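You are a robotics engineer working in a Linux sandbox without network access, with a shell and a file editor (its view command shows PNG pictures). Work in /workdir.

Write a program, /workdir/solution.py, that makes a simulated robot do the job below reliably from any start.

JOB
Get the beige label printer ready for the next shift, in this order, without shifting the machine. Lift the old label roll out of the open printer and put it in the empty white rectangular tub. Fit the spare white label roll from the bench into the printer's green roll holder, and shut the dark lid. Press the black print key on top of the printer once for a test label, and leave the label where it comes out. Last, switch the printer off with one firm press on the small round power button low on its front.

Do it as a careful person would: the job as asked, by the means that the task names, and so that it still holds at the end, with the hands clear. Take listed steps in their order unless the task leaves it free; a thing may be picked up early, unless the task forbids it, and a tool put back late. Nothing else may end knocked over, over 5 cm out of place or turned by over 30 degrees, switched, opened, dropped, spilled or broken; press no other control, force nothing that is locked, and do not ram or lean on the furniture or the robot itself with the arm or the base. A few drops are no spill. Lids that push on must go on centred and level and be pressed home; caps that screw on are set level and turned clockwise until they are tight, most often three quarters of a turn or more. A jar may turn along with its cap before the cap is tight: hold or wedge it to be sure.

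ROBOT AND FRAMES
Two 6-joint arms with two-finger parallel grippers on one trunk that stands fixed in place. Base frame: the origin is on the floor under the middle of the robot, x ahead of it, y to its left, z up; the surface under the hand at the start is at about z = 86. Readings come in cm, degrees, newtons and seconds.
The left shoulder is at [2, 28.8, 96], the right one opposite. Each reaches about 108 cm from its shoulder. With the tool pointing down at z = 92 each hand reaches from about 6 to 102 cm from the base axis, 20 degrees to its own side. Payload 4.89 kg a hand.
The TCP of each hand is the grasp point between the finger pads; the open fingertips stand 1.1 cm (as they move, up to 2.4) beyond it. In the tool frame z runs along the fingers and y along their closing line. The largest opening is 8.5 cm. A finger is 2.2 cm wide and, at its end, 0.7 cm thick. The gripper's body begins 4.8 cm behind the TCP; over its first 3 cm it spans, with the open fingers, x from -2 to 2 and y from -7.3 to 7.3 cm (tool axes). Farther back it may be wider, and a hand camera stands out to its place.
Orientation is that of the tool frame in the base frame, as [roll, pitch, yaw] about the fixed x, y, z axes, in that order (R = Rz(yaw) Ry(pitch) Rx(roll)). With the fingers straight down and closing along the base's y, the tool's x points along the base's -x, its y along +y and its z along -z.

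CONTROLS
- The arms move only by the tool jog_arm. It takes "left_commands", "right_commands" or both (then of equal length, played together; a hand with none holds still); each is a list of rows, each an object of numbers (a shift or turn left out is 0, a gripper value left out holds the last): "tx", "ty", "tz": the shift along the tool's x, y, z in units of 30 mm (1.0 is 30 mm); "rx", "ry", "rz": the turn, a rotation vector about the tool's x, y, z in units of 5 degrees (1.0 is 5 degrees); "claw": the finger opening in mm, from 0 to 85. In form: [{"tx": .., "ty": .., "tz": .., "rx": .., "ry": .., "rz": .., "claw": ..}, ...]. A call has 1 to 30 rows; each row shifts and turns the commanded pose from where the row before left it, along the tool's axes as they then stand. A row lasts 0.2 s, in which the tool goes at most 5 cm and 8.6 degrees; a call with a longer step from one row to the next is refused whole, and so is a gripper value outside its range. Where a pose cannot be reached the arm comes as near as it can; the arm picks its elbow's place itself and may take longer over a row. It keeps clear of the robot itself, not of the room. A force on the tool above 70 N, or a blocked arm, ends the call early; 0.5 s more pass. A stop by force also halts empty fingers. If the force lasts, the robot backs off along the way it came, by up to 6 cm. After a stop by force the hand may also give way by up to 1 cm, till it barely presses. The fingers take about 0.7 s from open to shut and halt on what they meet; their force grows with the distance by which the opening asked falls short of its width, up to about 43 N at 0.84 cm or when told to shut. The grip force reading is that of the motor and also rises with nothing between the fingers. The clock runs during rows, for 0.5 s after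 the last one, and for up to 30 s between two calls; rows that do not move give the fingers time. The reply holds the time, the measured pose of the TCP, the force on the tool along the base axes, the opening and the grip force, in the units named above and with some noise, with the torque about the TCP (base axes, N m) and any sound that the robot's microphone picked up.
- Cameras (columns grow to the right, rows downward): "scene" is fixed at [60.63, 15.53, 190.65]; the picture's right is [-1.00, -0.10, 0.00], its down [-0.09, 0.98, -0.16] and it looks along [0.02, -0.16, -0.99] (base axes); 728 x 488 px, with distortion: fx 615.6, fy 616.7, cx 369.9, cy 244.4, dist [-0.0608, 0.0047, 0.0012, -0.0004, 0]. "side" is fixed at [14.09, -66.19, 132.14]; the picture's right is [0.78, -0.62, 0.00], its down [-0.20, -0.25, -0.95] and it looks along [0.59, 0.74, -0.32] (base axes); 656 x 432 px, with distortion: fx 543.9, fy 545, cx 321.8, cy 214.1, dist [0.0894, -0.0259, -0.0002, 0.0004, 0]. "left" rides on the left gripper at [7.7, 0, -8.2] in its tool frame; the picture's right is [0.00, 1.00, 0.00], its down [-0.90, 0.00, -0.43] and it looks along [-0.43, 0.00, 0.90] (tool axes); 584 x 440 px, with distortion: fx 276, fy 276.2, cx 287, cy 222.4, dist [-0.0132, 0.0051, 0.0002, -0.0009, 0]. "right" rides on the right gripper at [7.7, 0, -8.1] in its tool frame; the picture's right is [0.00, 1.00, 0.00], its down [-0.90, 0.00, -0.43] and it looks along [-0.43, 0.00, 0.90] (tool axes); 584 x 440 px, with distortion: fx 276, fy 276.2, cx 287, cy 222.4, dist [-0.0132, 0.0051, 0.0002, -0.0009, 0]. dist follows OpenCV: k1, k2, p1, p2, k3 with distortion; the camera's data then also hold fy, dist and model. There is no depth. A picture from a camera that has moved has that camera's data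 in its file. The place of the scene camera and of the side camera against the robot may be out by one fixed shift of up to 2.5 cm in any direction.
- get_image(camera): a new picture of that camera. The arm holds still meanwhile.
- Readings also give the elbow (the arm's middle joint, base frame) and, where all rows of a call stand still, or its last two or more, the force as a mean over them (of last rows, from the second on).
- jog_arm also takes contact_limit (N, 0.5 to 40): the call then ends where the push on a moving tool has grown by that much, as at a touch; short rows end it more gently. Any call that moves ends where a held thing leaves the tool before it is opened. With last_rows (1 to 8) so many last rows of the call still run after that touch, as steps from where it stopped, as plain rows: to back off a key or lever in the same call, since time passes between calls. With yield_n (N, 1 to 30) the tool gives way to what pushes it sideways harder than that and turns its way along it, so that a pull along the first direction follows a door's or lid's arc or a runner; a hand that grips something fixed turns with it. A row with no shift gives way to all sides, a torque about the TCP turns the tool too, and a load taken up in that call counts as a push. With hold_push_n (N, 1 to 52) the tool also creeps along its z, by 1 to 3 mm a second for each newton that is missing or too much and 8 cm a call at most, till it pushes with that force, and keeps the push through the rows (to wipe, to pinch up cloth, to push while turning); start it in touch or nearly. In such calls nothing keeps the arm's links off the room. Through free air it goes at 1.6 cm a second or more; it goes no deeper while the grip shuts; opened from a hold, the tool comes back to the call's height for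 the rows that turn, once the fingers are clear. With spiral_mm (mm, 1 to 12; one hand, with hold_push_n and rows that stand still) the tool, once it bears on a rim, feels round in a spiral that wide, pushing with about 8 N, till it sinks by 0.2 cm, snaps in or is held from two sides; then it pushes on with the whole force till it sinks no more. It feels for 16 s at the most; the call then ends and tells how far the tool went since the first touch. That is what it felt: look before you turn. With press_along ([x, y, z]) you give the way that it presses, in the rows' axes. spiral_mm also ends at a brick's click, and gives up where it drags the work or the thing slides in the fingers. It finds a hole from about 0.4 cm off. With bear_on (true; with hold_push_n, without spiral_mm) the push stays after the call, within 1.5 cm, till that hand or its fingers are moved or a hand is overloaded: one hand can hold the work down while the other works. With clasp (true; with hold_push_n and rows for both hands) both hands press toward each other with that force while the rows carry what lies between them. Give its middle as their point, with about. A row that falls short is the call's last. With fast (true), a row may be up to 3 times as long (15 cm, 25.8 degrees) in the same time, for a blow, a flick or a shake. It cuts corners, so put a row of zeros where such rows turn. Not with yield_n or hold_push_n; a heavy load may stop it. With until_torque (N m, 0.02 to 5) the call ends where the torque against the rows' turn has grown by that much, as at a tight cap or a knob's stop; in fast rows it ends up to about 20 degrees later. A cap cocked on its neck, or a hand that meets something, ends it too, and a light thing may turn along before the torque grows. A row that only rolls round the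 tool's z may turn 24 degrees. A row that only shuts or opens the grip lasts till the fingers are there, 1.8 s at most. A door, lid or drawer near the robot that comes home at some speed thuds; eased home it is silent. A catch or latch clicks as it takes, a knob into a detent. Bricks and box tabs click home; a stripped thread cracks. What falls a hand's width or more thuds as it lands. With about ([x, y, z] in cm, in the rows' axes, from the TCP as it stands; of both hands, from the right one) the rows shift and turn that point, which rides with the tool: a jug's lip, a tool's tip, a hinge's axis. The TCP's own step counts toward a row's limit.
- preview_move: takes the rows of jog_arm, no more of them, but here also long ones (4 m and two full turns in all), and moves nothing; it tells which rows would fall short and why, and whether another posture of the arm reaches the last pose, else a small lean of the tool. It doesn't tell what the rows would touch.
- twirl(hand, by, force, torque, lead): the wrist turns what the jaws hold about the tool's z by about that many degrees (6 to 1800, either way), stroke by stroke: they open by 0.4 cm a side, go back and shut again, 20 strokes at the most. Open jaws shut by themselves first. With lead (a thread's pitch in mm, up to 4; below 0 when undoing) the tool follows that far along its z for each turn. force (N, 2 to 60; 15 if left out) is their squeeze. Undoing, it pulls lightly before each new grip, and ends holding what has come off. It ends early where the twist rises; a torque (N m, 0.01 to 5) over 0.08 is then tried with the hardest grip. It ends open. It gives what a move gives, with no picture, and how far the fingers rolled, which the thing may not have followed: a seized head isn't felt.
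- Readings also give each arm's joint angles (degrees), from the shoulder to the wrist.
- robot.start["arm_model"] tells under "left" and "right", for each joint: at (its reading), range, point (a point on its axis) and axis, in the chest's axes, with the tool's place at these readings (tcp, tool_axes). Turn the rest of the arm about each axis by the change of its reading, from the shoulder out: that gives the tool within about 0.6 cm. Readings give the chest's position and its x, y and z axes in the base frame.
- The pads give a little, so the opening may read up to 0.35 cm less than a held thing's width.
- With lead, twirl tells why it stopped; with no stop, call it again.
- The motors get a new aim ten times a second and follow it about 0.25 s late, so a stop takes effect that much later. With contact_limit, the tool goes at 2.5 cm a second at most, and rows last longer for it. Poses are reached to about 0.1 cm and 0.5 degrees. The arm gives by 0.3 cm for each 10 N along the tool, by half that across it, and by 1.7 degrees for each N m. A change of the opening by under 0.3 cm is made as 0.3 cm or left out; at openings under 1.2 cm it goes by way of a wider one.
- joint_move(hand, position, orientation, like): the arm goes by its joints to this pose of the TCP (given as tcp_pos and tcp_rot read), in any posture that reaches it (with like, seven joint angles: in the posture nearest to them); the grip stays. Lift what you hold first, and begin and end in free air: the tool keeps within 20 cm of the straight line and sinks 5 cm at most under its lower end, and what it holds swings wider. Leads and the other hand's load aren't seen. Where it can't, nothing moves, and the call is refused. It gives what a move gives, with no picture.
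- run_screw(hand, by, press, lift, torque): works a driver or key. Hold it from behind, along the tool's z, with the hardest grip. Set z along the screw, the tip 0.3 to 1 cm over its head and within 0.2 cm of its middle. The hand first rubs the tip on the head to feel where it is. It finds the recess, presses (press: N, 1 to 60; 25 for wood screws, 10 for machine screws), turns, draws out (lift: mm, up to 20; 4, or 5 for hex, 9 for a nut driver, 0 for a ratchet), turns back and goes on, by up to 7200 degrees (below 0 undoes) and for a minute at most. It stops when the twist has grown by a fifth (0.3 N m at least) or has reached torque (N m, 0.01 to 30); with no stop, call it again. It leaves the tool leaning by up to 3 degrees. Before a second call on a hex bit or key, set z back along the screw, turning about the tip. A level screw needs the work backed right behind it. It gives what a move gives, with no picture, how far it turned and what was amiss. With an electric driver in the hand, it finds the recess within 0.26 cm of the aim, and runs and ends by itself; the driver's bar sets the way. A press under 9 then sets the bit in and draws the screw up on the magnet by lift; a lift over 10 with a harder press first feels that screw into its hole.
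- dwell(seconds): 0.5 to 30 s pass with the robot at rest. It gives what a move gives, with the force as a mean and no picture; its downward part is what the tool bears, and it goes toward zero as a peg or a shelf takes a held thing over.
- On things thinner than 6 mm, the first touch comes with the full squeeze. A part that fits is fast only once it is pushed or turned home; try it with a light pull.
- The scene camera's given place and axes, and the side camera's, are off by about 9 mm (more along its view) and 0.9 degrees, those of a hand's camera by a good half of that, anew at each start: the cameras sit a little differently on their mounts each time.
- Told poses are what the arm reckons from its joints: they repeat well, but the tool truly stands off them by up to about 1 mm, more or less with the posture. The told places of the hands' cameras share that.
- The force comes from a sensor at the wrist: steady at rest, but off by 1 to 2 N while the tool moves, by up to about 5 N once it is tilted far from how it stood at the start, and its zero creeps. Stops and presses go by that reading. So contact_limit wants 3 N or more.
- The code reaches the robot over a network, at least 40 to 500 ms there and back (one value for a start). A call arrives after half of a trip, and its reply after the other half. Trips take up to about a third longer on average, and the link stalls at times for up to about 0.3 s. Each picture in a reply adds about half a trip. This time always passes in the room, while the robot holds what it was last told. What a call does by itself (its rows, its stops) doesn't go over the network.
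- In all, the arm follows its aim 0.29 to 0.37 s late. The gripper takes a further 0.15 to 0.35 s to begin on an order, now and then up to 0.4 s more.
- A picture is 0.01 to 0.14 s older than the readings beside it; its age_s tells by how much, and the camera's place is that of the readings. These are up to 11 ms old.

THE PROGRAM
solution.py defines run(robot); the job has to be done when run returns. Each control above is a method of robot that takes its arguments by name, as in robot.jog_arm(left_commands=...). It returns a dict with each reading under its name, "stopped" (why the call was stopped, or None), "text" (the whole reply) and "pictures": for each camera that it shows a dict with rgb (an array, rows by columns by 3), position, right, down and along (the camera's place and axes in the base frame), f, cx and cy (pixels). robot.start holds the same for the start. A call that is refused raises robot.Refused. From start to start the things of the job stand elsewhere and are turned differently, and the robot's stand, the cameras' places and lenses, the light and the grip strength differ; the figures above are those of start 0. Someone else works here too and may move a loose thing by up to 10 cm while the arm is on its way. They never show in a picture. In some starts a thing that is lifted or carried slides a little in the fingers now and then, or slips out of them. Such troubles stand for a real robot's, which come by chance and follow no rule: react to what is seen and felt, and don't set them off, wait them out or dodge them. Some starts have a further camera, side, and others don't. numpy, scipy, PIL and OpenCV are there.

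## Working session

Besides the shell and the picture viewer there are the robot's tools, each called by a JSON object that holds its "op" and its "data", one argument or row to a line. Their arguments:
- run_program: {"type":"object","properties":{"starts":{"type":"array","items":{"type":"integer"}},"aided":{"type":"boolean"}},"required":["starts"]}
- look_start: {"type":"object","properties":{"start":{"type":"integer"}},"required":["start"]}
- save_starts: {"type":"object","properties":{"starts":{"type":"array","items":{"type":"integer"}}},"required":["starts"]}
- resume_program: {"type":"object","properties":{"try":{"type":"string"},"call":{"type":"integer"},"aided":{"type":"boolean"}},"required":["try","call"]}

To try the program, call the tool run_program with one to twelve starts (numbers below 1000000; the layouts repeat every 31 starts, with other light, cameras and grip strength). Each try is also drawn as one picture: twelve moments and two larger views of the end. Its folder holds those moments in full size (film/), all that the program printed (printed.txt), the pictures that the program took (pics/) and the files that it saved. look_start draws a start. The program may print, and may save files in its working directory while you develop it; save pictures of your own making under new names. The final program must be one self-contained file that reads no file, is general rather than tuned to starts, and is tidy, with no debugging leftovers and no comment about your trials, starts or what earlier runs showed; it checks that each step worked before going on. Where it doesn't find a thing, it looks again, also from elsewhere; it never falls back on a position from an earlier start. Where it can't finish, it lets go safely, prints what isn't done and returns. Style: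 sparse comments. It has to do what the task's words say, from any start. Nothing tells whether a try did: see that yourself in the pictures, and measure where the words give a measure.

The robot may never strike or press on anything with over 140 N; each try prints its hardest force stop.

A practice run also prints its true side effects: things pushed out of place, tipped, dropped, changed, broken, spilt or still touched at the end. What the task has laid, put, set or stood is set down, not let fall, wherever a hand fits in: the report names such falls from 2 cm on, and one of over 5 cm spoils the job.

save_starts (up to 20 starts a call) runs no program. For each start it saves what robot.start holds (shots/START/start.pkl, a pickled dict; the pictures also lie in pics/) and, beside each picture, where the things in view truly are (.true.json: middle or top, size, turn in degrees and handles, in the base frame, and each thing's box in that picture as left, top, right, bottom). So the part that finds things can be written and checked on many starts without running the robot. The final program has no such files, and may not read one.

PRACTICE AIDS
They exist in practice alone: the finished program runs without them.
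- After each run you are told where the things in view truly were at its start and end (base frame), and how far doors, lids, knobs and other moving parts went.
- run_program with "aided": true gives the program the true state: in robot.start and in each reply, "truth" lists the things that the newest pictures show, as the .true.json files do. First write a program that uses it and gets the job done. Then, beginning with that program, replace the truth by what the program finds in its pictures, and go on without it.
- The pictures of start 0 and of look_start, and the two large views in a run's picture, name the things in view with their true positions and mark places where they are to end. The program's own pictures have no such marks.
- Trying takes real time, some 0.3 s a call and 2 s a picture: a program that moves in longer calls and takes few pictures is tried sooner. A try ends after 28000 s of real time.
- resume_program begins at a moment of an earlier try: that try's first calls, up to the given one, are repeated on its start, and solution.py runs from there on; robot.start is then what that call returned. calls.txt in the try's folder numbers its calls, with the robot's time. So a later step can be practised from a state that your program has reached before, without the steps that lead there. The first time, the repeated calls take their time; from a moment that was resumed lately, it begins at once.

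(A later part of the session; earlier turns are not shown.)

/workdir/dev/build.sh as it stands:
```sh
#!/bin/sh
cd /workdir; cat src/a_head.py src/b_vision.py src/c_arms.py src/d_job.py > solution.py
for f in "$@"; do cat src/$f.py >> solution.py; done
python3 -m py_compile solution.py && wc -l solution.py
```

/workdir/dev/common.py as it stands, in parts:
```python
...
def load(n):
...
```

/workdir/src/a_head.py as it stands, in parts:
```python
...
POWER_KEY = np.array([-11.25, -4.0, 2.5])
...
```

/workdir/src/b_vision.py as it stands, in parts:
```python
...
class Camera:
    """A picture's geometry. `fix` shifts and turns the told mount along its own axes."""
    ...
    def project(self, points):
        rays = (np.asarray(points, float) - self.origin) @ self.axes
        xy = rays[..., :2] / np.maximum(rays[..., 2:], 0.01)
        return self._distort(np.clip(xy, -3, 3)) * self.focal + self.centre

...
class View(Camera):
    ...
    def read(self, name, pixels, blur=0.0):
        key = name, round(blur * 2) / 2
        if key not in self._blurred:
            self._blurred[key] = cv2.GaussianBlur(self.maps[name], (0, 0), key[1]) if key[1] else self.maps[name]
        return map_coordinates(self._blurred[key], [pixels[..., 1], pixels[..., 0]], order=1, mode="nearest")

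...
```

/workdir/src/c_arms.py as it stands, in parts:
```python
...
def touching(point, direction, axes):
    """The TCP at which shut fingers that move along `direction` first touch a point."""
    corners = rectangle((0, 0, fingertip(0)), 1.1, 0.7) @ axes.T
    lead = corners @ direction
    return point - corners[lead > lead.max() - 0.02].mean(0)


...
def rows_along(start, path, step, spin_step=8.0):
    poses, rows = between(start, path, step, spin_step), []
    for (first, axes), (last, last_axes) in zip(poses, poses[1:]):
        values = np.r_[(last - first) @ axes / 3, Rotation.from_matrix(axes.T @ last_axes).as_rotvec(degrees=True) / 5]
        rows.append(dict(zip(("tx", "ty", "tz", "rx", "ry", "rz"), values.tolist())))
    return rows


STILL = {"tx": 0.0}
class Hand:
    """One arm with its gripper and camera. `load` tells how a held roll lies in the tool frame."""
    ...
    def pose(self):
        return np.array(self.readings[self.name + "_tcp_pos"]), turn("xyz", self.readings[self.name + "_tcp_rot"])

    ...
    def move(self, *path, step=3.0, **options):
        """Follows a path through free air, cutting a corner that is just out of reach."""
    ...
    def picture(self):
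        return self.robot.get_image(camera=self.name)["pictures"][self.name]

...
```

View /workdir/view/m.png

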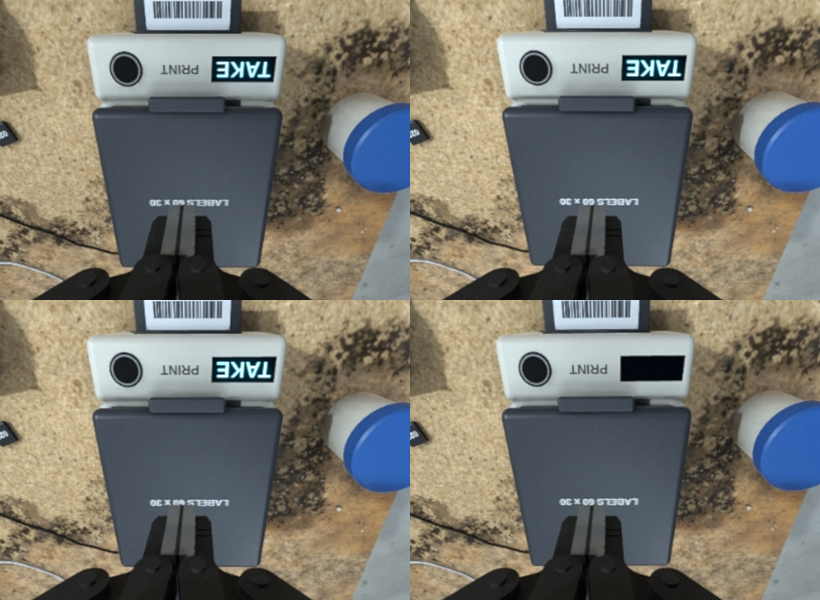

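{"op": "resume_program", "data": {
  "try": "runs/025_start104",
  "call": 139,
  "aided": true
}}

```text
start 104: the program ran to its end; ended at 243 s after 0 calls; force stops 0; side effects: none; picture: runs/026_start104/film.png
truly, at the start (base frame, cm): label roll middle [79.7, 15.0, 90.4], turned -90.0 degrees; sorting tub top [66.5, -8.9, 86.2], turned 99.0 degrees; label roll middle [62.3, 31.0, 89.5], turned -90.0 degrees; printer lid middle [86.7, 15.0, 102.6], turned to 78.0 degrees (shut 0.0, open 105.0); print key middle [70.5, 11.0, 94.7], slid to -0.0 (shut 0.0, open 0.2); printer power key middle [68.5, 11.0, 88.5], slid to -0.0 (shut 0.0, open 0.2); label printer middle [77.2, 15.0, 90.7], turned -90.0 degrees; jar lid middle [77.0, 32.0, 93.1], turned -90.0 degrees; small parts jar middle [77.0, 32.0, 89.7], turned -90.0 degrees
truly, at the end (base frame, cm): label roll middle [67.7, -8.7, 90.0], turned -80.0 degrees; sorting tub top [66.5, -8.9, 86.2], turned 99.0 degrees; label roll middle [79.7, 15.0, 90.3], turned -90.0 degrees; printer lid middle [80.1, 15.0, 95.6], turned to -0.0 degrees (shut 0.0, open 105.0); print key middle [70.5, 11.0, 94.7], slid to -0.0 (shut 0.0, open 0.2); printer power key middle [68.5, 11.0, 88.5], slid to -0.0 (shut 0.0, open 0.2); label printer middle [77.2, 15.0, 90.7], turned -90.0 degrees; sorting tub middle [66.5, -8.9, 88.0], turned 99.0 degrees; lock box key middle [78.4, -6.1, 86.3], turned -70.0 degrees; small parts jar middle [77.0, 32.0, 89.7], turned -90.0 degrees; jar lid middle [77.0, 32.0, 93.1], turned -90.0 degrees; sponge middle [40.0, -47.0, 87.6]; white charging plug middle [103.5, 3.8, 86.3], turned 0.0 degrees; power bank middle [105.0, 23.5, 86.8], turned 0.0 degrees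; bagged spoon middle [68.4, -55.0, 86.7], turned -70.0 degrees; white charging cord middle [104.0, -12.3, 86.3]
truly, parts that move: printer lid turns from 0 (shut) to 105 (open) degrees: 78 at the start, -0 to 78 on the way, -0 at the end; print key slides from 0 (shut) to 2 (open) mm: -0 at the start, -0 to -0 on the way, -0 at the end; printer power key slides from 0 (shut) to 2 (open) mm: -0 at the start, -0 to -0 on the way, -0 at the end; spray bottle trigger turns from 0 (shut) to 20 (open) degrees: -0 at the start, -0 to -0 on the way, -0 at the end; power strip switch turns from -12 (shut) to 12 (open) degrees: 12 at the start, 12 to 12 on the way, 12 at the end
[65.19  9.79 89.22] [-1.0, 0.1, -0.8] .1, -0.8]
left_moment: [0.09, -0.23, -0.07]
left_gripper_width: 0.0
left_gripper_force: 19.8
left_joint angles: [28.0, 33.2, 0.0, 108.3, 175.0, 121.7, -91.7]
left_elbow: [26.2, 30.5, 131.6]
right_tcp_pos: [36.03, -42.07, 115.92]
right_tcp_rot: [179.8, 0.2, 179.9]
right_ft_force: [0.2, 0.3, 0.1]
right_moment: [-0.05, 0.03, 0.0]
right_gripper_width: 7.55
right_gripper_force: 0.0
right_joint angles: [-26.9, -30.6, 0.0, 109.6, 79.0, 89.7, -26.8]
right_elbow: [-13.01, -31.6, 132.6]
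left joints allow a turn about the tool's z of: [80.0, -260.0]
a touch in row 22; it went on from row 24
chest position: [-0.01, -0.01, 96.0]
chest axes: [[1.0, 0.0, 0.0], [0.0, 1.0, 0.0], [0.0, 0.0, 1.0]]
heard: click
```

```bash
cd /workdir && cat > src/z_press.py <<'E'
np.set_printoptions(suppress=True, precision=2)
def _lit(robot):
    p = robot.get_image(camera="scene")["pictures"]["scene"]; rgb = p["rgb"].astype(float)
    u, v = Camera(p).project(np.array([70.5, 18.9, 94.6])).round().astype(int)
    w = rgb[v - 25:v + 25, u - 25:u + 25]
    return int(((w[..., 1] - w[..., 0] > 35) & (w[..., 2] - w[..., 1] < 30)).sum())
def run(robot):
    R = dict(robot.start); h = Hand(robot, "left", R); p0, A = h.pose
    print("from", p0, "nominal", touching(np.array([79.7, 15, 86]) + POWER_KEY, np.array([1., 0, 0]), A), _lit(robot))
    for d in [0.6] + [0.06] * 13 + [-0.1] * 7:
        r = robot.jog_arm(left_commands=rows_along(h.pose, [(h.pose[0] + (d, 0, 0), A)], 0.1) + [STILL] * 3); R.update(r)
        print(h.pose[0], r["left_ft_force"], r.get("heard", ""), _lit(robot), [t["centre"] for t in r["truth"] if t["name"] in ("label printer",)])
E
dev/build.sh z_press
```

```text
1154 solution.py
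```

{"op": "resume_program", "data": {
  "try": "runs/025_start104",
  "call": 138,
  "aided": true
}}

```text
start 104: the program ran to its end; ended at 279 s after 43 calls; force stops 0; side effects: none; picture: runs/027_start104/film.png
truly, at the start (base frame, cm): label roll middle [79.7, 15.0, 90.4], turned -90.0 degrees; sorting tub top [66.5, -8.9, 86.2], turned 99.0 degrees; label roll middle [62.3, 31.0, 89.5], turned -90.0 degrees; printer lid middle [86.7, 15.0, 102.6], turned to 78.0 degrees (shut 0.0, open 105.0); print key middle [70.5, 11.0, 94.7], slid to -0.0 (shut 0.0, open 0.2); printer power key middle [68.5, 11.0, 88.5], slid to -0.0 (shut 0.0, open 0.2); label printer middle [77.2, 15.0, 90.7], turned -90.0 degrees; jar lid middle [77.0, 32.0, 93.1], turned -90.0 degrees; small parts jar middle [77.0, 32.0, 89.7], turned -90.0 degrees
truly, at the end (base frame, cm): label roll middle [67.7, -8.7, 90.0], turned -80.0 degrees; sorting tub top [66.5, -8.9, 86.2], turned 99.0 degrees; label roll middle [79.8, 15.0, 90.4], turned -90.0 degrees; printer lid middle [80.1, 15.0, 95.6], turned to -0.0 degrees (shut 0.0, open 105.0); print key middle [70.6, 11.0, 94.7], slid to -0.0 (shut 0.0, open 0.2); printer power key middle [68.6, 11.0, 88.5], slid to -0.0 (shut 0.0, open 0.2); label printer middle [77.2, 15.0, 90.7], turned -90.0 degrees; sorting tub middle [66.5, -8.9, 88.0], turned 99.0 degrees; lock box key middle [78.4, -6.1, 86.3], turned -70.0 degrees; small parts jar middle [77.0, 32.0, 89.7], turned -90.0 degrees; jar lid middle [77.0, 32.0, 93.1], turned -90.0 degrees; sponge middle [40.0, -47.0, 87.6]; white charging plug middle [103.5, 3.8, 86.3], turned 0.0 degrees; power bank middle [105.0, 23.5, 86.8], turned 0.0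 degrees; white charging cord middle [104.0, -12.3, 86.3]; bagged spoon middle [68.4, -55.0, 86.7], turned -70.0 degrees
truly, parts that move: printer lid turns from 0 (shut) to 105 (open) degrees: 78 at the start, -0 to 78 on the way, -0 at the end; print key slides from 0 (shut) to 2 (open) mm: -0 at the start, -0 to -0 on the way, -0 at the end; printer power key slides from 0 (shut) to 2 (open) mm: -0 at the start, -0 to 1.1 on the way, -0 at the end; spray bottle trigger turns from 0 (shut) to 20 (open) degrees: -0 at the start, -0 to -0 on the way, -0 at the end; power strip switch turns from -12 (shut) to 12 (open) degrees: 12 at the start, 12 to 12 on the way, 12 at the end
from [65.32  9.79 89.28] nominal [66.17  9.74 89.33] 121
[65.92  9.76 89.25] [-1.6, 0.0, -0.9]  121 [[77.2, 15.0, 90.7]]
[66.02  9.84 89.26] [-1.2, -0.5, -0.6]  120 [[77.2, 15.0, 90.7]]
[66.02  9.84 89.26] [-1.3, -0.1, -0.5]  121 [[77.2, 15.0, 90.7]]
[66.13  9.85 89.26] [-1.0, -0.2, -0.8]  121 [[77.2, 15.0, 90.7]]
[66.13  9.85 89.26] [-1.1, -0.1, -0.5]  120 [[77.2, 15.0, 90.7]]
[66.24  9.84 89.25] [-1.1, -0.2, -0.5]  121 [[77.2, 15.0, 90.7]]
[66.24  9.84 89.25] [-0.9, 0.2, -0.7]  120 [[77.2, 15.0, 90.7]]
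[66.31  9.83 89.27] [-2.1, 0.3, -1.2]  120 [[77.2, 15.0, 90.7]]
[66.36  9.82 89.28] [-3.6, 0.7, -1.3] click 0 [[77.2, 15.0, 90.7]]
[66.37  9.84 89.27] [-3.6, 0.6, -1.4]  0 [[77.2, 15.0, 90.7]]
[66.37  9.84 89.27] [-5.0, 0.5, -1.5]  0 [[77.2, 15.0, 90.7]]
[66.38  9.84 89.27] [-8.3, 1.5, 0.6]  0 [[77.2, 15.0, 90.7]]
[66.38  9.84 89.27] [-8.4, 1.2, 0.5]  0 [[77.2, 15.0, 90.7]]
[66.41  9.8  89.28] [-10.5, 1.3, 0.3]  0 [[77.2, 15.0, 90.7]]
[66.4   9.78 89.26] [-7.8, 0.9, 0.2]  0 [[77.2, 15.0, 90.7]]
[66.41  9.78 89.29] [-5.0, 0.5, -0.9]  0 [[77.2, 15.0, 90.7]]
[66.38  9.77 89.2 ] [-2.6, 0.6, -1.2]  0 [[77.2, 15.0, 90.7]]
[66.26  9.8  89.2 ] [-1.3, 0.2, -1.2]  0 [[77.2, 15.0, 90.7]]
[66.18  9.78 89.21] [-1.0, 0.2, -1.2]  0 [[77.2, 15.0, 90.7]]
[66.06  9.79 89.2 ] [-1.3, 0.1, -1.3]  0 [[77.2, 15.0, 90.7]]
[65.95  9.8  89.19] [-0.4, 0.3, -1.3]  0 [[77.2, 15.0, 90.7]]
```

```bash
cd /workdir && python3 - <<'E'
s=open('src/z_press.py').read()
s=s[:s.index('def run')]+'''def run(robot):
    R = dict(robot.start); h = Hand(robot, "left", R); p0, A = h.pose; X = np.array([1., 0, 0])
    P = np.array([66.03, 9.79, 89.28]); state = _lit(robot) > 30
    def trial(name, rows, **o):
        nonlocal state
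        r = robot.jog_arm(left_commands=rows, **o); R.update(r); r2 = robot.dwell(seconds=2); now = _lit(robot) > 30
        print(name, "toggled" if now != state else "SAME", "lit" if now else "off", r.get("heard", "-"), r2.get("heard", "-"), [l for l in r["text"].split("\\n") if "touch" in l]); state = now
        h.move((P - 0.7 * X, A))
    back = rows_along((P, A), [(P - 1.2 * X, A)], 0.4)
    for i in range(8):
        trial("present", rows_along(h.pose, [(P + 0.65 * X, A)], 0.06) + back, contact_limit=5, last_rows=len(back))
    for depth, hold in ((0.5, 0), (0.6, 0), (0.7, 0), (0.5, 1), (0.5, 2), (0.5, 4), (0.4, 4), (0.45, 4), (0.45, 0), (0.55, 0), (0.55, 1)):
        trial(f"quick {depth} {hold}", rows_along(h.pose, [(P + depth * X, A)], 0.4) + [STILL] * hold + back)
'''
open('src/z_press.py','w').write(s)
E
dev/build.sh z_press
```

```text
1161 solution.py
```

{"op": "resume_program", "data": {
  "try": "runs/025_start104",
  "call": 138,
  "aided": true
}}

```text
start 104: the program ran to its end; ended at 395 s after 77 calls; force stops 0; side effects: none; picture: runs/028_start104/film.png
truly, at the start (base frame, cm): label roll middle [79.7, 15.0, 90.4], turned -90.0 degrees; sorting tub top [66.5, -8.9, 86.2], turned 99.0 degrees; label roll middle [62.3, 31.0, 89.5], turned -90.0 degrees; printer lid middle [86.7, 15.0, 102.6], turned to 78.0 degrees (shut 0.0, open 105.0); print key middle [70.5, 11.0, 94.7], slid to -0.0 (shut 0.0, open 0.2); printer power key middle [68.5, 11.0, 88.5], slid to -0.0 (shut 0.0, open 0.2); label printer middle [77.2, 15.0, 90.7], turned -90.0 degrees; jar lid middle [77.0, 32.0, 93.1], turned -90.0 degrees; small parts jar middle [77.0, 32.0, 89.7], turned -90.0 degrees
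truly, at the end (base frame, cm): label roll middle [67.7, -8.7, 90.0], turned -80.0 degrees; sorting tub top [66.5, -8.9, 86.2], turned 99.0 degrees; label roll middle [79.7, 15.0, 90.3], turned -90.0 degrees; printer lid middle [80.1, 15.0, 95.6], turned to -0.0 degrees (shut 0.0, open 105.0); print key middle [70.5, 11.0, 94.7], slid to -0.0 (shut 0.0, open 0.2); printer power key middle [68.5, 11.0, 88.5], slid to -0.0 (shut 0.0, open 0.2); label printer middle [77.2, 15.0, 90.7], turned -90.0 degrees; sorting tub middle [66.5, -8.9, 88.0], turned 99.0 degrees; lock box key middle [78.4, -6.1, 86.3], turned -70.0 degrees; small parts jar middle [77.0, 32.0, 89.7], turned -90.0 degrees; jar lid middle [77.0, 32.0, 93.1], turned -90.0 degrees; sponge middle [40.0, -47.0, 87.6]; white charging plug middle [103.5, 3.8, 86.3], turned 0.0 degrees; power bank middle [105.0, 23.5, 86.8], turned 0.0 degrees; bagged spoon middle [68.4, -55.0, 86.7], turned -70.0 degrees; white charging cord middle [104.0, -12.3, 86.3]
truly, parts that move: printer lid turns from 0 (shut) to 105 (open) degrees: 78 at the start, -0 to 78 on the way, -0 at the end; print key slides from 0 (shut) to 2 (open) mm: -0 at the start, -0 to -0 on the way, -0 at the end; printer power key slides from 0 (shut) to 2 (open) mm: -0 at the start, -0 to -0 on the way, -0 at the end
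present toggled off click - ['a touch in row 22; it went on from row 24']
present SAME off click - ['a touch in row 23; it went on from row 26']
present toggled lit click - ['a touch in row 22; it went on from row 25']
present toggled off click - ['a touch in row 22; it went on from row 23']
present toggled lit click - ['a touch in row 23; it went on from row 24']
present toggled off click - ['a touch in row 22; it went on from row 23']
present toggled lit click - ['a touch in row 22; it went on from row 25']
present toggled off click - ['a touch in row 22; it went on from row 24']
quick 0.5 0 toggled lit click - []
quick 0.6 0 toggled off click - []
quick 0.7 0 toggled lit click - []
quick 0.5 1 toggled off click - []
quick 0.5 2 toggled lit click - []
quick 0.5 4 toggled off click - []
quick 0.4 4 toggled lit click - []
quick 0.45 4 toggled off click - []
quick 0.45 0 SAME off - - []
quick 0.55 0 toggled lit click - []
quick 0.55 1 toggled off click - []
```

```bash
cd /workdir && python3 - <<'E'
import json,glob
for f in sorted(glob.glob('shots/0/pics/*.true.json'))[:4]:
    T=json.load(open(f)); T=T if isinstance(T,list) else T.get('things',T)
    for t in T:
        if 'print' in t['name']: print(f[-18:],t)
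E
grep -h "power key\|print key" runs/0*/printed.txt | head -3; ls dev; ls view | head -30
```

```text
000_left.true.json {'name': 'printer lid', 'centre': [91.7, 10.0, 102.6], 'handles': [[90.5, 10.0, 110.3]], 'moves': 'turns', 'axis': [0.0, 1.0, 0.0], 'pivot': [92.7, 10.0, 95.0], 'now': 78.0, 'shut_open': [0.0, 105.0], 'box': [223, 387, 242, 397]}
000_left.true.json {'name': 'print key', 'centre': [75.5, 6.0, 94.7], 'handles': [[75.5, 6.0, 94.9]], 'moves': 'slides', 'axis': [0.0, 0.0, -1.0], 'now': -0.0, 'shut_open': [0.0, 0.2], 'box': [225, 332, 235, 339]}
000_left.true.json {'name': 'printer power key', 'centre': [73.5, 6.0, 88.5], 'handles': [[73.4, 6.0, 88.5]], 'moves': 'slides', 'axis': [1.0, 0.0, 0.0], 'now': -0.0, 'shut_open': [0.0, 0.2]}
000_left.true.json {'name': 'label printer', 'centre': [82.2, 10.0, 90.7], 'size': [13.0, 22.0, 9.4], 'yaw': -90.0, 'tilt': 0, 'foot_top_z': [86.0, 95.4], 'box': [219, 303, 279, 387]}
00_right.true.json {'name': 'printer lid', 'centre': [91.7, 10.0, 102.6], 'handles': [[90.5, 10.0, 110.3]], 'moves': 'turns', 'axis': [0.0, 1.0, 0.0], 'pivot': [92.7, 10.0, 95.0], 'now': 78.0, 'shut_open': [0.0, 105.0], 'box': [352, 414, 428, 449]}
00_right.true.json {'name': 'print key', 'centre': [75.5, 6.0, 94.7], 'handles': [[75.5, 6.0, 94.9]], 'moves': 'slides', 'axis': [0.0, 0.0, -1.0], 'now': -0.0, 'shut_open': [0.0, 0.2], 'box': [368, 353, 379, 361]}
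00_right.true.json {'name': 'printer power key', 'centre': [73.5, 6.0, 88.5], 'handles': [[73.4, 6.0, 88.5]], 'moves': 'slides', 'axis': [1.0, 0.0, 0.0], 'now': -0.0, 'shut_open': [0.0, 0.2], 'box': [362, 321, 370, 326]}
00_right.true.json {'name': 'label printer', 'centre': [82.2, 10.0, 90.7], 'size': [13.0, 22.0, 9.4], 'yaw': -90.0, 'tilt': 0, 'foot_top_z': [86.0, 95.4], 'box': [344, 317, 419, 414]}
00_scene.true.json {'name': 'printer lid', 'centre': [91.7, 10.0, 102.6], 'handles': [[90.5, 10.0, 110.3]], 'moves': 'turns', 'axis': [0.0, 1.0, 0.0], 'pivot': [92.7, 10.0, 95.0], 'now': 78.0, 'shut_open': [0.0, 105.0], 'box': [136, 226, 170, 323]}
00_scene.true.json {'name': 'print key', 'centre': [75.5, 6.0, 94.7], 'handles': [[75.5, 6.0, 94.9]], 'moves': 'slides', 'axis': [0.0, 0.0, -1.0], 'now': -0.0, 'shut_open': [0.0, 0.2], 'box': [269, 260, 283, 274]}
00_scene.true.json {'name': 'printer power key', 'centre': [73.5, 6.0, 88.5], 'handles': [[73.4, 6.0, 88.5]], 'moves': 'slides', 'axis': [1.0, 0.0, 0.0], 'now': -0.0, 'shut_open': [0.0, 0.2]}
00_scene.true.json {'name': 'label printer', 'centre': [82.2, 10.0, 90.7], 'size': [13.0, 22.0, 9.4], 'yaw': -90.0, 'tilt': 0, 'foot_top_z': [86.0, 95.4], 'box': [160, 242, 305, 335]}
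000_side.true.json {'name': 'printer lid', 'centre': [91.7, 10.0, 102.6], 'handles': [[90.5, 10.0, 110.3]], 'moves': 'turns', 'axis': [0.0, 1.0, 0.0], 'pivot': [92.7, 10.0, 95.0], 'now': 78.0, 'shut_open': [0.0, 105.0], 'box': [359, 131, 415, 211]}
000_side.true.json {'name': 'print key', 'centre': [75.5, 6.0, 94.7], 'handles': [[75.5, 6.0, 94.9]], 'moves': 'slides', 'axis': [0.0, 0.0, -1.0], 'now': -0.0, 'shut_open': [0.0, 0.2], 'box': [332, 228, 344, 232]}
000_side.true.json {'name': 'printer power key', 'centre': [73.5, 6.0, 88.5], 'handles': [[73.4, 6.0, 88.5]], 'moves': 'slides', 'axis': [1.0, 0.0, 0.0], 'now': -0.0, 'shut_open': [0.0, 0.2], 'box': [327, 260, 332, 268]}
000_side.true.json {'name': 'label printer', 'centre': [82.2, 10.0, 90.7], 'size': [13.0, 22.0, 9.4], 'yaw': -90.0, 'tilt': 0, 'foot_top_z': [86.0, 95.4], 'box': [295, 199, 408, 278]}
[{'name': 'label roll', 'centre': [84.7, 10.0, 90.4], 'size': [6.2, 7.2, 7.2], 'yaw': -90.0, 'tilt': 4, 'foot_top_z': [86.5, 94.2]}, {'name': 'sorting tub', 'top': [71.6, -26.7, 86.2], 'size': [8.8, 11.8], 'yaw': -12.0}, {'name': 'label roll', 'centre': [67.3, 26.0, 89.5], 'size': [6.2, 7.2, 7.2], 'yaw': -90.0, 'tilt': 11, 'foot_top_z': [85.3, 93.8]}, {'name': 'printer lid', 'centre': [91.7, 10.0, 102.6], 'handles': [[90.5, 10.0, 110.3]], 'moves': 'turns', 'axis': [0.0, 1.0, 0.0], 'pivot': [92.7, 10.0, 95.0], 'now': 78.0, 'shut_open': [0.0, 105.0]}, {'name': 'print key', 'centre': [75.5, 6.0, 94.7], 'handles': [[75.5, 6.0, 94.9]], 'moves': 'slides', 'axis': [0.0, 0.0, -1.0], 'now': -0.0, 'shut_open': [0.0, 0.2]}, {'name': 'printer power key', 'centre': [73.5, 6.0, 88.5], 'handles': [[73.4, 6.0, 88.5]], 'moves': 'slides', 'axis': [1.0, 0.0, 0.0], 'now': -0.0, 'shut_open': [0.0, 0.2]}, {'name': 'label printer', 'centre':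 [82.2, 10.0, 90.7], 'size': [13.0, 22.0, 9.4], 'yaw': -90.0, 'tilt': 0, 'foot_top_z': [86.0, 95.4]}]
     [('abel roll', [84.8, 10.0, 95.4], -90.0, None), ('abel roll', [67.3, 26.0, 89.5], -90.0, None), ('inter lid', [91.7, 10.0, 102.6], None, 78.0), ('print key', [75.5, 6.0, 94.7], None, -0.0), ('power key', [73.5, 6.0, 88.5], None, -0.0), ('l printer', [82.2, 10.0, 90.7], -90.0, None)]
     [('abel roll', [74.7, -5.1, 100.0], -90.0, None), ('abel roll', [67.3, 26.0, 89.5], -90.0, None), ('inter lid', [91.7, 10.0, 102.6], None, 78.0), ('print key', [75.5, 6.0, 94.7], None, -0.0), ('power key', [73.5, 6.0, 88.5], None, -0.0), ('l printer', [82.2, 10.0, 90.7], -90.0, None)]
build.sh
cal0.py
common.py
dg.py
ev1.py
ev2.py
fix0.npy
kin.py
lg.sh
lib.py
mont.py
motion.py
pairs.py
sub.py
t1.py
t10.py
t11.py
t12.py
t13.py
t14.py
t15.py
t16.py
t17.py
t18.py
t19.py
t2.py
t20.py
t21.py
t22.py
t23.py
t24.py
t25.py
t26.py
t27.py
t3.py
t4.py
t5.py
t6.py
t7.py
t8.py
t9.py
m.jpg
m.png
m2.png
scenes_a.jpg
scenes_b.jpg
z.jpg
z0.png
z1.png
```

```bash
cd /workdir && ls runs/028_start104/pics | head -3; ls runs/028_start104/film; python3 - <<'E'
import cv2,glob
im=cv2.imread('runs/027_start104/film.png'); print(im.shape); cv2.imwrite('view/m.png',im[600:])
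E
```

```text
170_scene.json
170_scene.png
173_scene.json
00_235s.png
01_246s.png
02_267s.png
03_288s.png
04_310s.png
05_327s.png
06_333s.png
07_346s.png
08_360s.png
09_374s.png
10_387s.png
11_395s.png
(1000, 1280, 3)
```

```bash
cd /workdir && python3 - <<'E'
s=open('src/z_press.py').read()
s=s[:s.index('def run')]+'''def run(robot):
    R = dict(robot.start); h = Hand(robot, "left", R); p0, A = h.pose; X = np.array([1., 0, 0])
    P = np.array([66.03, 9.79, 89.28]); state = _lit(robot) > 30; rng = np.random.default_rng(1); out = {}
    x0 = 0
    def trial(name, rows, **o):
        nonlocal state
        r = robot.jog_arm(left_commands=rows, **o); R.update(r); now = _lit(robot) > 30
        t = [l.split()[4][:-1] for l in r["text"].split("\\n") if "a touch in" in l]
        out.setdefault(name, []).append(("T" if now != state else "SAME") + ("" if r.get("heard") == "click" else f"({r.get('heard')})") + "".join(t)); state = now
        h.move((P - 0.7 * X + rng.normal(size=3) * (0, 0.08, 0.08), A))
    back = rows_along((P, A), [(P - 1.2 * X, A)], 0.4)
    for i in range(24):
        trial("A", rows_along(h.pose, [(h.pose[0] + 1.45 * X, A)], 0.06) + back, contact_limit=5, last_rows=len(back))
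        trial("B", rows_along(h.pose, [(h.pose[0] + 1.45 * X, A)], 0.15) + back, contact_limit=4, last_rows=len(back))
        trial("C", rows_along(h.pose, [(np.r_[66.55, h.pose[0][1:]], A)], 0.4) + [STILL] + back)
    for k in out: print(k, " ".join(out[k]))
    h.move((P + (-4, 0, 2), A)); h.picture()
'''
open('src/z_press.py','w').write(s)
E
dev/build.sh z_press
```

```text
1165 solution.py
```

{"op": "resume_program", "data": {
  "try": "runs/025_start104",
  "call": 138
}}

```text
start 104: the program ran to its end; ended at 654 s after 219 calls; force stops 0; side effects: none; picture: runs/029_start104/film.png
truly, at the start (base frame, cm): label roll middle [79.7, 15.0, 90.4], turned -90.0 degrees; sorting tub top [66.5, -8.9, 86.2], turned 99.0 degrees; label roll middle [62.3, 31.0, 89.5], turned -90.0 degrees; printer lid middle [86.7, 15.0, 102.6], turned to 78.0 degrees (shut 0.0, open 105.0); print key middle [70.5, 11.0, 94.7], slid to -0.0 (shut 0.0, open 0.2); printer power key middle [68.5, 11.0, 88.5], slid to -0.0 (shut 0.0, open 0.2); label printer middle [77.2, 15.0, 90.7], turned -90.0 degrees; jar lid middle [77.0, 32.0, 93.1], turned -90.0 degrees; small parts jar middle [77.0, 32.0, 89.7], turned -90.0 degrees
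truly, at the end (base frame, cm): label roll middle [67.7, -8.7, 90.0], turned -80.0 degrees; sorting tub top [66.5, -8.9, 86.2], turned 99.0 degrees; label roll middle [79.7, 15.0, 90.3], turned -90.0 degrees; printer lid middle [80.1, 15.0, 95.6], turned to -0.0 degrees (shut 0.0, open 105.0); print key middle [70.5, 11.0, 94.7], slid to -0.0 (shut 0.0, open 0.2); printer power key middle [68.6, 11.0, 88.5], slid to -0.0 (shut 0.0, open 0.2); label printer middle [77.2, 15.0, 90.7], turned -90.0 degrees; sorting tub middle [66.5, -8.9, 88.0], turned 99.0 degrees; lock box key middle [78.4, -6.1, 86.3], turned -70.0 degrees; small parts jar middle [77.0, 32.0, 89.7], turned -90.0 degrees; jar lid middle [77.0, 32.0, 93.1], turned -90.0 degrees; sponge middle [40.0, -47.0, 87.6]; white charging plug middle [103.5, 3.8, 86.3], turned 0.0 degrees; bagged spoon middle [68.4, -55.0, 86.7], turned -70.0 degrees
truly, parts that move: printer lid turns from 0 (shut) to 105 (open) degrees: 78 at the start, -0 to 78 on the way, -0 at the end; print key slides from 0 (shut) to 2 (open) mm: -0 at the start, -0 to -0 on the way, -0 at the end; printer power key slides from 0 (shut) to 2 (open) mm: -0 at the start, -0 to -0 on the way, -0 at the end
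A T22 T23 T23 T23 T23 T22 T22 T23 T22 T24 T23 T22 T23 T23 T23 T22 T21 T23 T23 T21 T23 T23 T23 T22
B T9 T9 T9 T9 T10 T9 T9 T9 T9 T9 T9 T10 T9 T10 T9 T9 T10 T9 T10 T10 T9 T10 T9 T10
C T T T T T T T T T T T T T T T T T T T T T T T T
```

```bash
cd /workdir && python3 - <<'E'
s=open('src/z_press.py').read()
a=s.index('    for i in range(24):'); b=s.index('    for k in out')
s=s[:a]+'''    for i in range(40):
        trial("A", rows_along(h.pose, [(P + 0.63 * X, A)], 0.06) + back, contact_limit=5, last_rows=len(back))
        h.move((h.pose[0] + 0.6 * X, A))
        trial("slow", rows_along(h.pose, [(P + 0.63 * X, A)], 0.03) + back, contact_limit=5, last_rows=len(back))
        trial("B", rows_along(h.pose, [(P + 0.75 * X, A)], 0.15) + back, contact_limit=4, last_rows=len(back))
'''+s[b:]
s=s.replace('''"SAME") + (''','''"SAME") + (''').replace('("T" if now','("" if now').replace("* (0, 0.08, 0.08)","* (0.05, 0.03, 0.03)")
open('src/z_press.py','w').write(s)
E
dev/build.sh z_press; python3 - <<'E'
import cv2,glob
f=sorted(glob.glob('/workdir/runs/029_start104/pics/*left.png'))[-1]; cv2.imwrite('/workdir/view/m.png',cv2.resize(cv2.imread(f)[120:400,120:470],None,fx=2,fy=2,interpolation=cv2.INTER_CUBIC))
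E
```

```text
1166 solution.py
```

View /workdir/view/m.png

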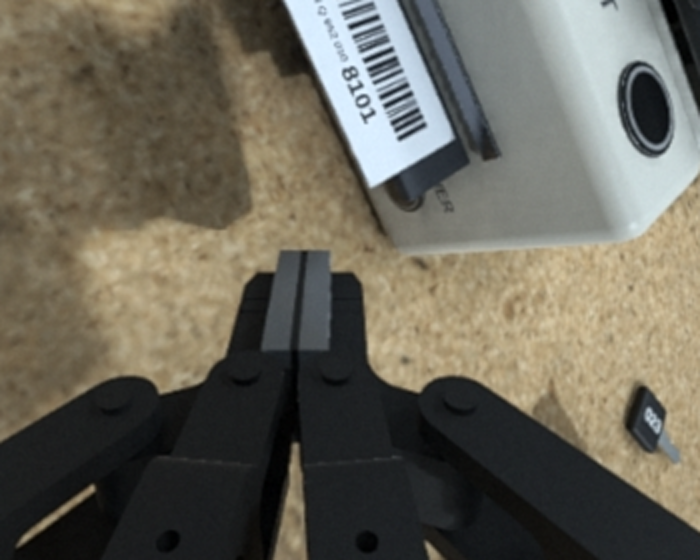

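{"op": "resume_program", "data": {
  "try": "runs/025_start104",
  "call": 138
}}

```text
start 104: the program crashed; ended at 652 s after 186 calls; force stops 0; side effects: none; picture: runs/030_start104/film.png
truly, at the start (base frame, cm): label roll middle [79.7, 15.0, 90.4], turned -90.0 degrees; sorting tub top [66.5, -8.9, 86.2], turned 99.0 degrees; label roll middle [62.3, 31.0, 89.5], turned -90.0 degrees; printer lid middle [86.7, 15.0, 102.6], turned to 78.0 degrees (shut 0.0, open 105.0); print key middle [70.5, 11.0, 94.7], slid to -0.0 (shut 0.0, open 0.2); printer power key middle [68.5, 11.0, 88.5], slid to -0.0 (shut 0.0, open 0.2); label printer middle [77.2, 15.0, 90.7], turned -90.0 degrees; jar lid middle [77.0, 32.0, 93.1], turned -90.0 degrees; small parts jar middle [77.0, 32.0, 89.7], turned -90.0 degrees
truly, at the end (base frame, cm): label roll middle [67.7, -8.7, 90.0], turned -80.0 degrees; sorting tub top [66.5, -8.9, 86.2], turned 99.0 degrees; label roll middle [79.7, 15.0, 90.3], turned -90.0 degrees; printer lid middle [80.1, 15.0, 95.6], turned to -0.0 degrees (shut 0.0, open 105.0); print key middle [70.5, 11.0, 94.7], slid to -0.0 (shut 0.0, open 0.2); printer power key middle [68.6, 11.0, 88.5], slid to -0.0 (shut 0.0, open 0.2); label printer middle [77.2, 15.0, 90.7], turned -90.0 degrees; sorting tub middle [66.5, -8.9, 88.0], turned 99.0 degrees; lock box key middle [78.4, -6.1, 86.3], turned -70.0 degrees; small parts jar middle [77.0, 32.0, 89.7], turned -90.0 degrees; jar lid middle [77.0, 32.0, 93.1], turned -90.0 degrees; sponge middle [40.0, -47.0, 87.6]; white charging plug middle [103.5, 3.8, 86.3], turned 0.0 degrees; power bank middle [105.0, 23.5, 86.8], turned 0.0 degrees; white charging cord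 middle [104.0, -12.3, 86.3]; bagged spoon middle [68.4, -55.0, 86.7], turned -70.0 degrees
truly, parts that move: printer lid turns from 0 (shut) to 105 (open) degrees: 78 at the start, -0 to 78 on the way, -0 at the end; print key slides from 0 (shut) to 2 (open) mm: -0 at the start, -0 to -0 on the way, -0 at the end; printer power key slides from 0 (shut) to 2 (open) mm: -0 at the start, -0 to -0 on the way, -0 at the end
Traceback (most recent call last):
  File "solution.py", line 1163, in run
    trial("slow", rows_along(h.pose, [(P + 0.63 * X, A)], 0.03) + back, contact_limit=5, last_rows=len(back))
    ~~~~~^^^^^^^^^^^^^^^^^^^^^^^^^^^^^^^^^^^^^^^^^^^^^^^^^^^^^^^^^^^^^^^^^^^^^^^^^^^^^^^^^^^^^^^^^^^^^^^^^^^^
  File "solution.py", line 1155, in trial
    r = robot.jog_arm(left_commands=rows, **o); R.update(r); now = _lit(robot) > 30
Refused: the rows must be a list of 1 to 30 entries
```

```bash
cd /workdir && cat dev/build.sh && cat src/z_press.py && grep -n "def press" -A45 src/d_job.py
```

```text
#!/bin/sh
cd /workdir; cat src/a_head.py src/b_vision.py src/c_arms.py src/d_job.py > solution.py
for f in "$@"; do cat src/$f.py >> solution.py; done
python3 -m py_compile solution.py && wc -l solution.py
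np.set_printoptions(suppress=True, precision=2)
def _lit(robot):
    p = robot.get_image(camera="scene")["pictures"]["scene"]; rgb = p["rgb"].astype(float)
    u, v = Camera(p).project(np.array([70.5, 18.9, 94.6])).round().astype(int)
    w = rgb[v - 25:v + 25, u - 25:u + 25]
    return int(((w[..., 1] - w[..., 0] > 35) & (w[..., 2] - w[..., 1] < 30)).sum())
def run(robot):
    R = dict(robot.start); h = Hand(robot, "left", R); p0, A = h.pose; X = np.array([1., 0, 0])
    P = np.array([66.03, 9.79, 89.28]); state = _lit(robot) > 30; rng = np.random.default_rng(1); out = {}
    x0 = 0
    def trial(name, rows, **o):
        nonlocal state
        r = robot.jog_arm(left_commands=rows, **o); R.update(r); now = _lit(robot) > 30
        t = [l.split()[4][:-1] for l in r["text"].split("\n") if "a touch in" in l]
        out.setdefault(name, []).append(("" if now != state else "SAME") + ("" if r.get("heard") == "click" else f"({r.get('heard')})") + "".join(t)); state = now
        h.move((P - 0.7 * X + rng.normal(size=3) * (0.05, 0.03, 0.03), A))
    back = rows_along((P, A), [(P - 1.2 * X, A)], 0.4)
    for i in range(40):
        trial("A", rows_along(h.pose, [(P + 0.63 * X, A)], 0.06) + back, contact_limit=5, last_rows=len(back))
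        h.move((h.pose[0] + 0.6 * X, A))
        trial("slow", rows_along(h.pose, [(P + 0.63 * X, A)], 0.03) + back, contact_limit=5, last_rows=len(back))
        trial("B", rows_along(h.pose, [(P + 0.75 * X, A)], 0.15) + back, contact_limit=4, last_rows=len(back))
    for k in out: print(k, " ".join(out[k]))
    h.move((P + (-4, 0, 2), A)); h.picture()
398:    def press(self, hand, position, direction):
399-        """One even stroke onto a key and off again."""
400-        axes = hand.pose[1]
401-        hand.move((position - 0.7 * direction, axes), contact_limit=6)
402-        stroke = rows_along(hand.pose, [(position + 0.6 * direction, axes)], 0.06)
403-        back = rows_along((position, axes), [(position - 1.2 * direction, axes)], 0.4)
404-        hand.play(stroke + back, contact_limit=5, last_rows=len(back))
405-        self.readings.update(self.robot.dwell(seconds=2))
406-
407-    def print_label(self, hand):
408-        hand.grip(0)
409-        if label_is_out(self.seek_printer(hand), self.printer):
410-            return
411-        axes = tool(self.printer[3], 12)
412-        position = touching(place(self.printer, PRINT_KEY), -UP, axes)
413-        self.travel(hand, position + 2 * UP, axes)
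414-        self.press(hand, position, -UP)
415-        if not label_is_out(self.seek_printer(hand), self.printer):
416-            raise Trouble("no test label came out")
417-
418-    def switch_off(self, hand):
419-        hand.grip(0)
420-        if not display_is_lit(self.seek_printer(hand), self.printer):
421-            return
422-        frame = turn("z", self.printer[3])
423-        axes = tool(self.printer[3] + 20, 45, 130)
424-        position = touching(place(self.printer, POWER_KEY), frame[:, 0], axes)
425-        way = [(position + frame @ offset, axes) for offset in ((-9, -2, 12), (-5, -1, 1), (-1.2, 0, 0))]
426-        self.travel(hand, *way[0])
427-        try:
428-            hand.move(*way[1:], contact_limit=6)
429-            self.press(hand, position, frame[:, 0])
430-        finally:
431-            hand.move(*way[1::-1])
432-        if display_is_lit(self.seek_printer(hand), self.printer):
433-            raise Trouble("the display is still lit")
434-
435-    def do(self, step, hand, attempts):
436-        """Repeats a step until it has worked, and tells whether it did."""
437-        for _ in range(attempts):
438-            try:
439-                self.clear_away(hand.other)
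440-                step(hand)
441-                return True
442-            except (Trouble, self.robot.Refused) as trouble:
443-                print(f"Trouble: {trouble}.")
```

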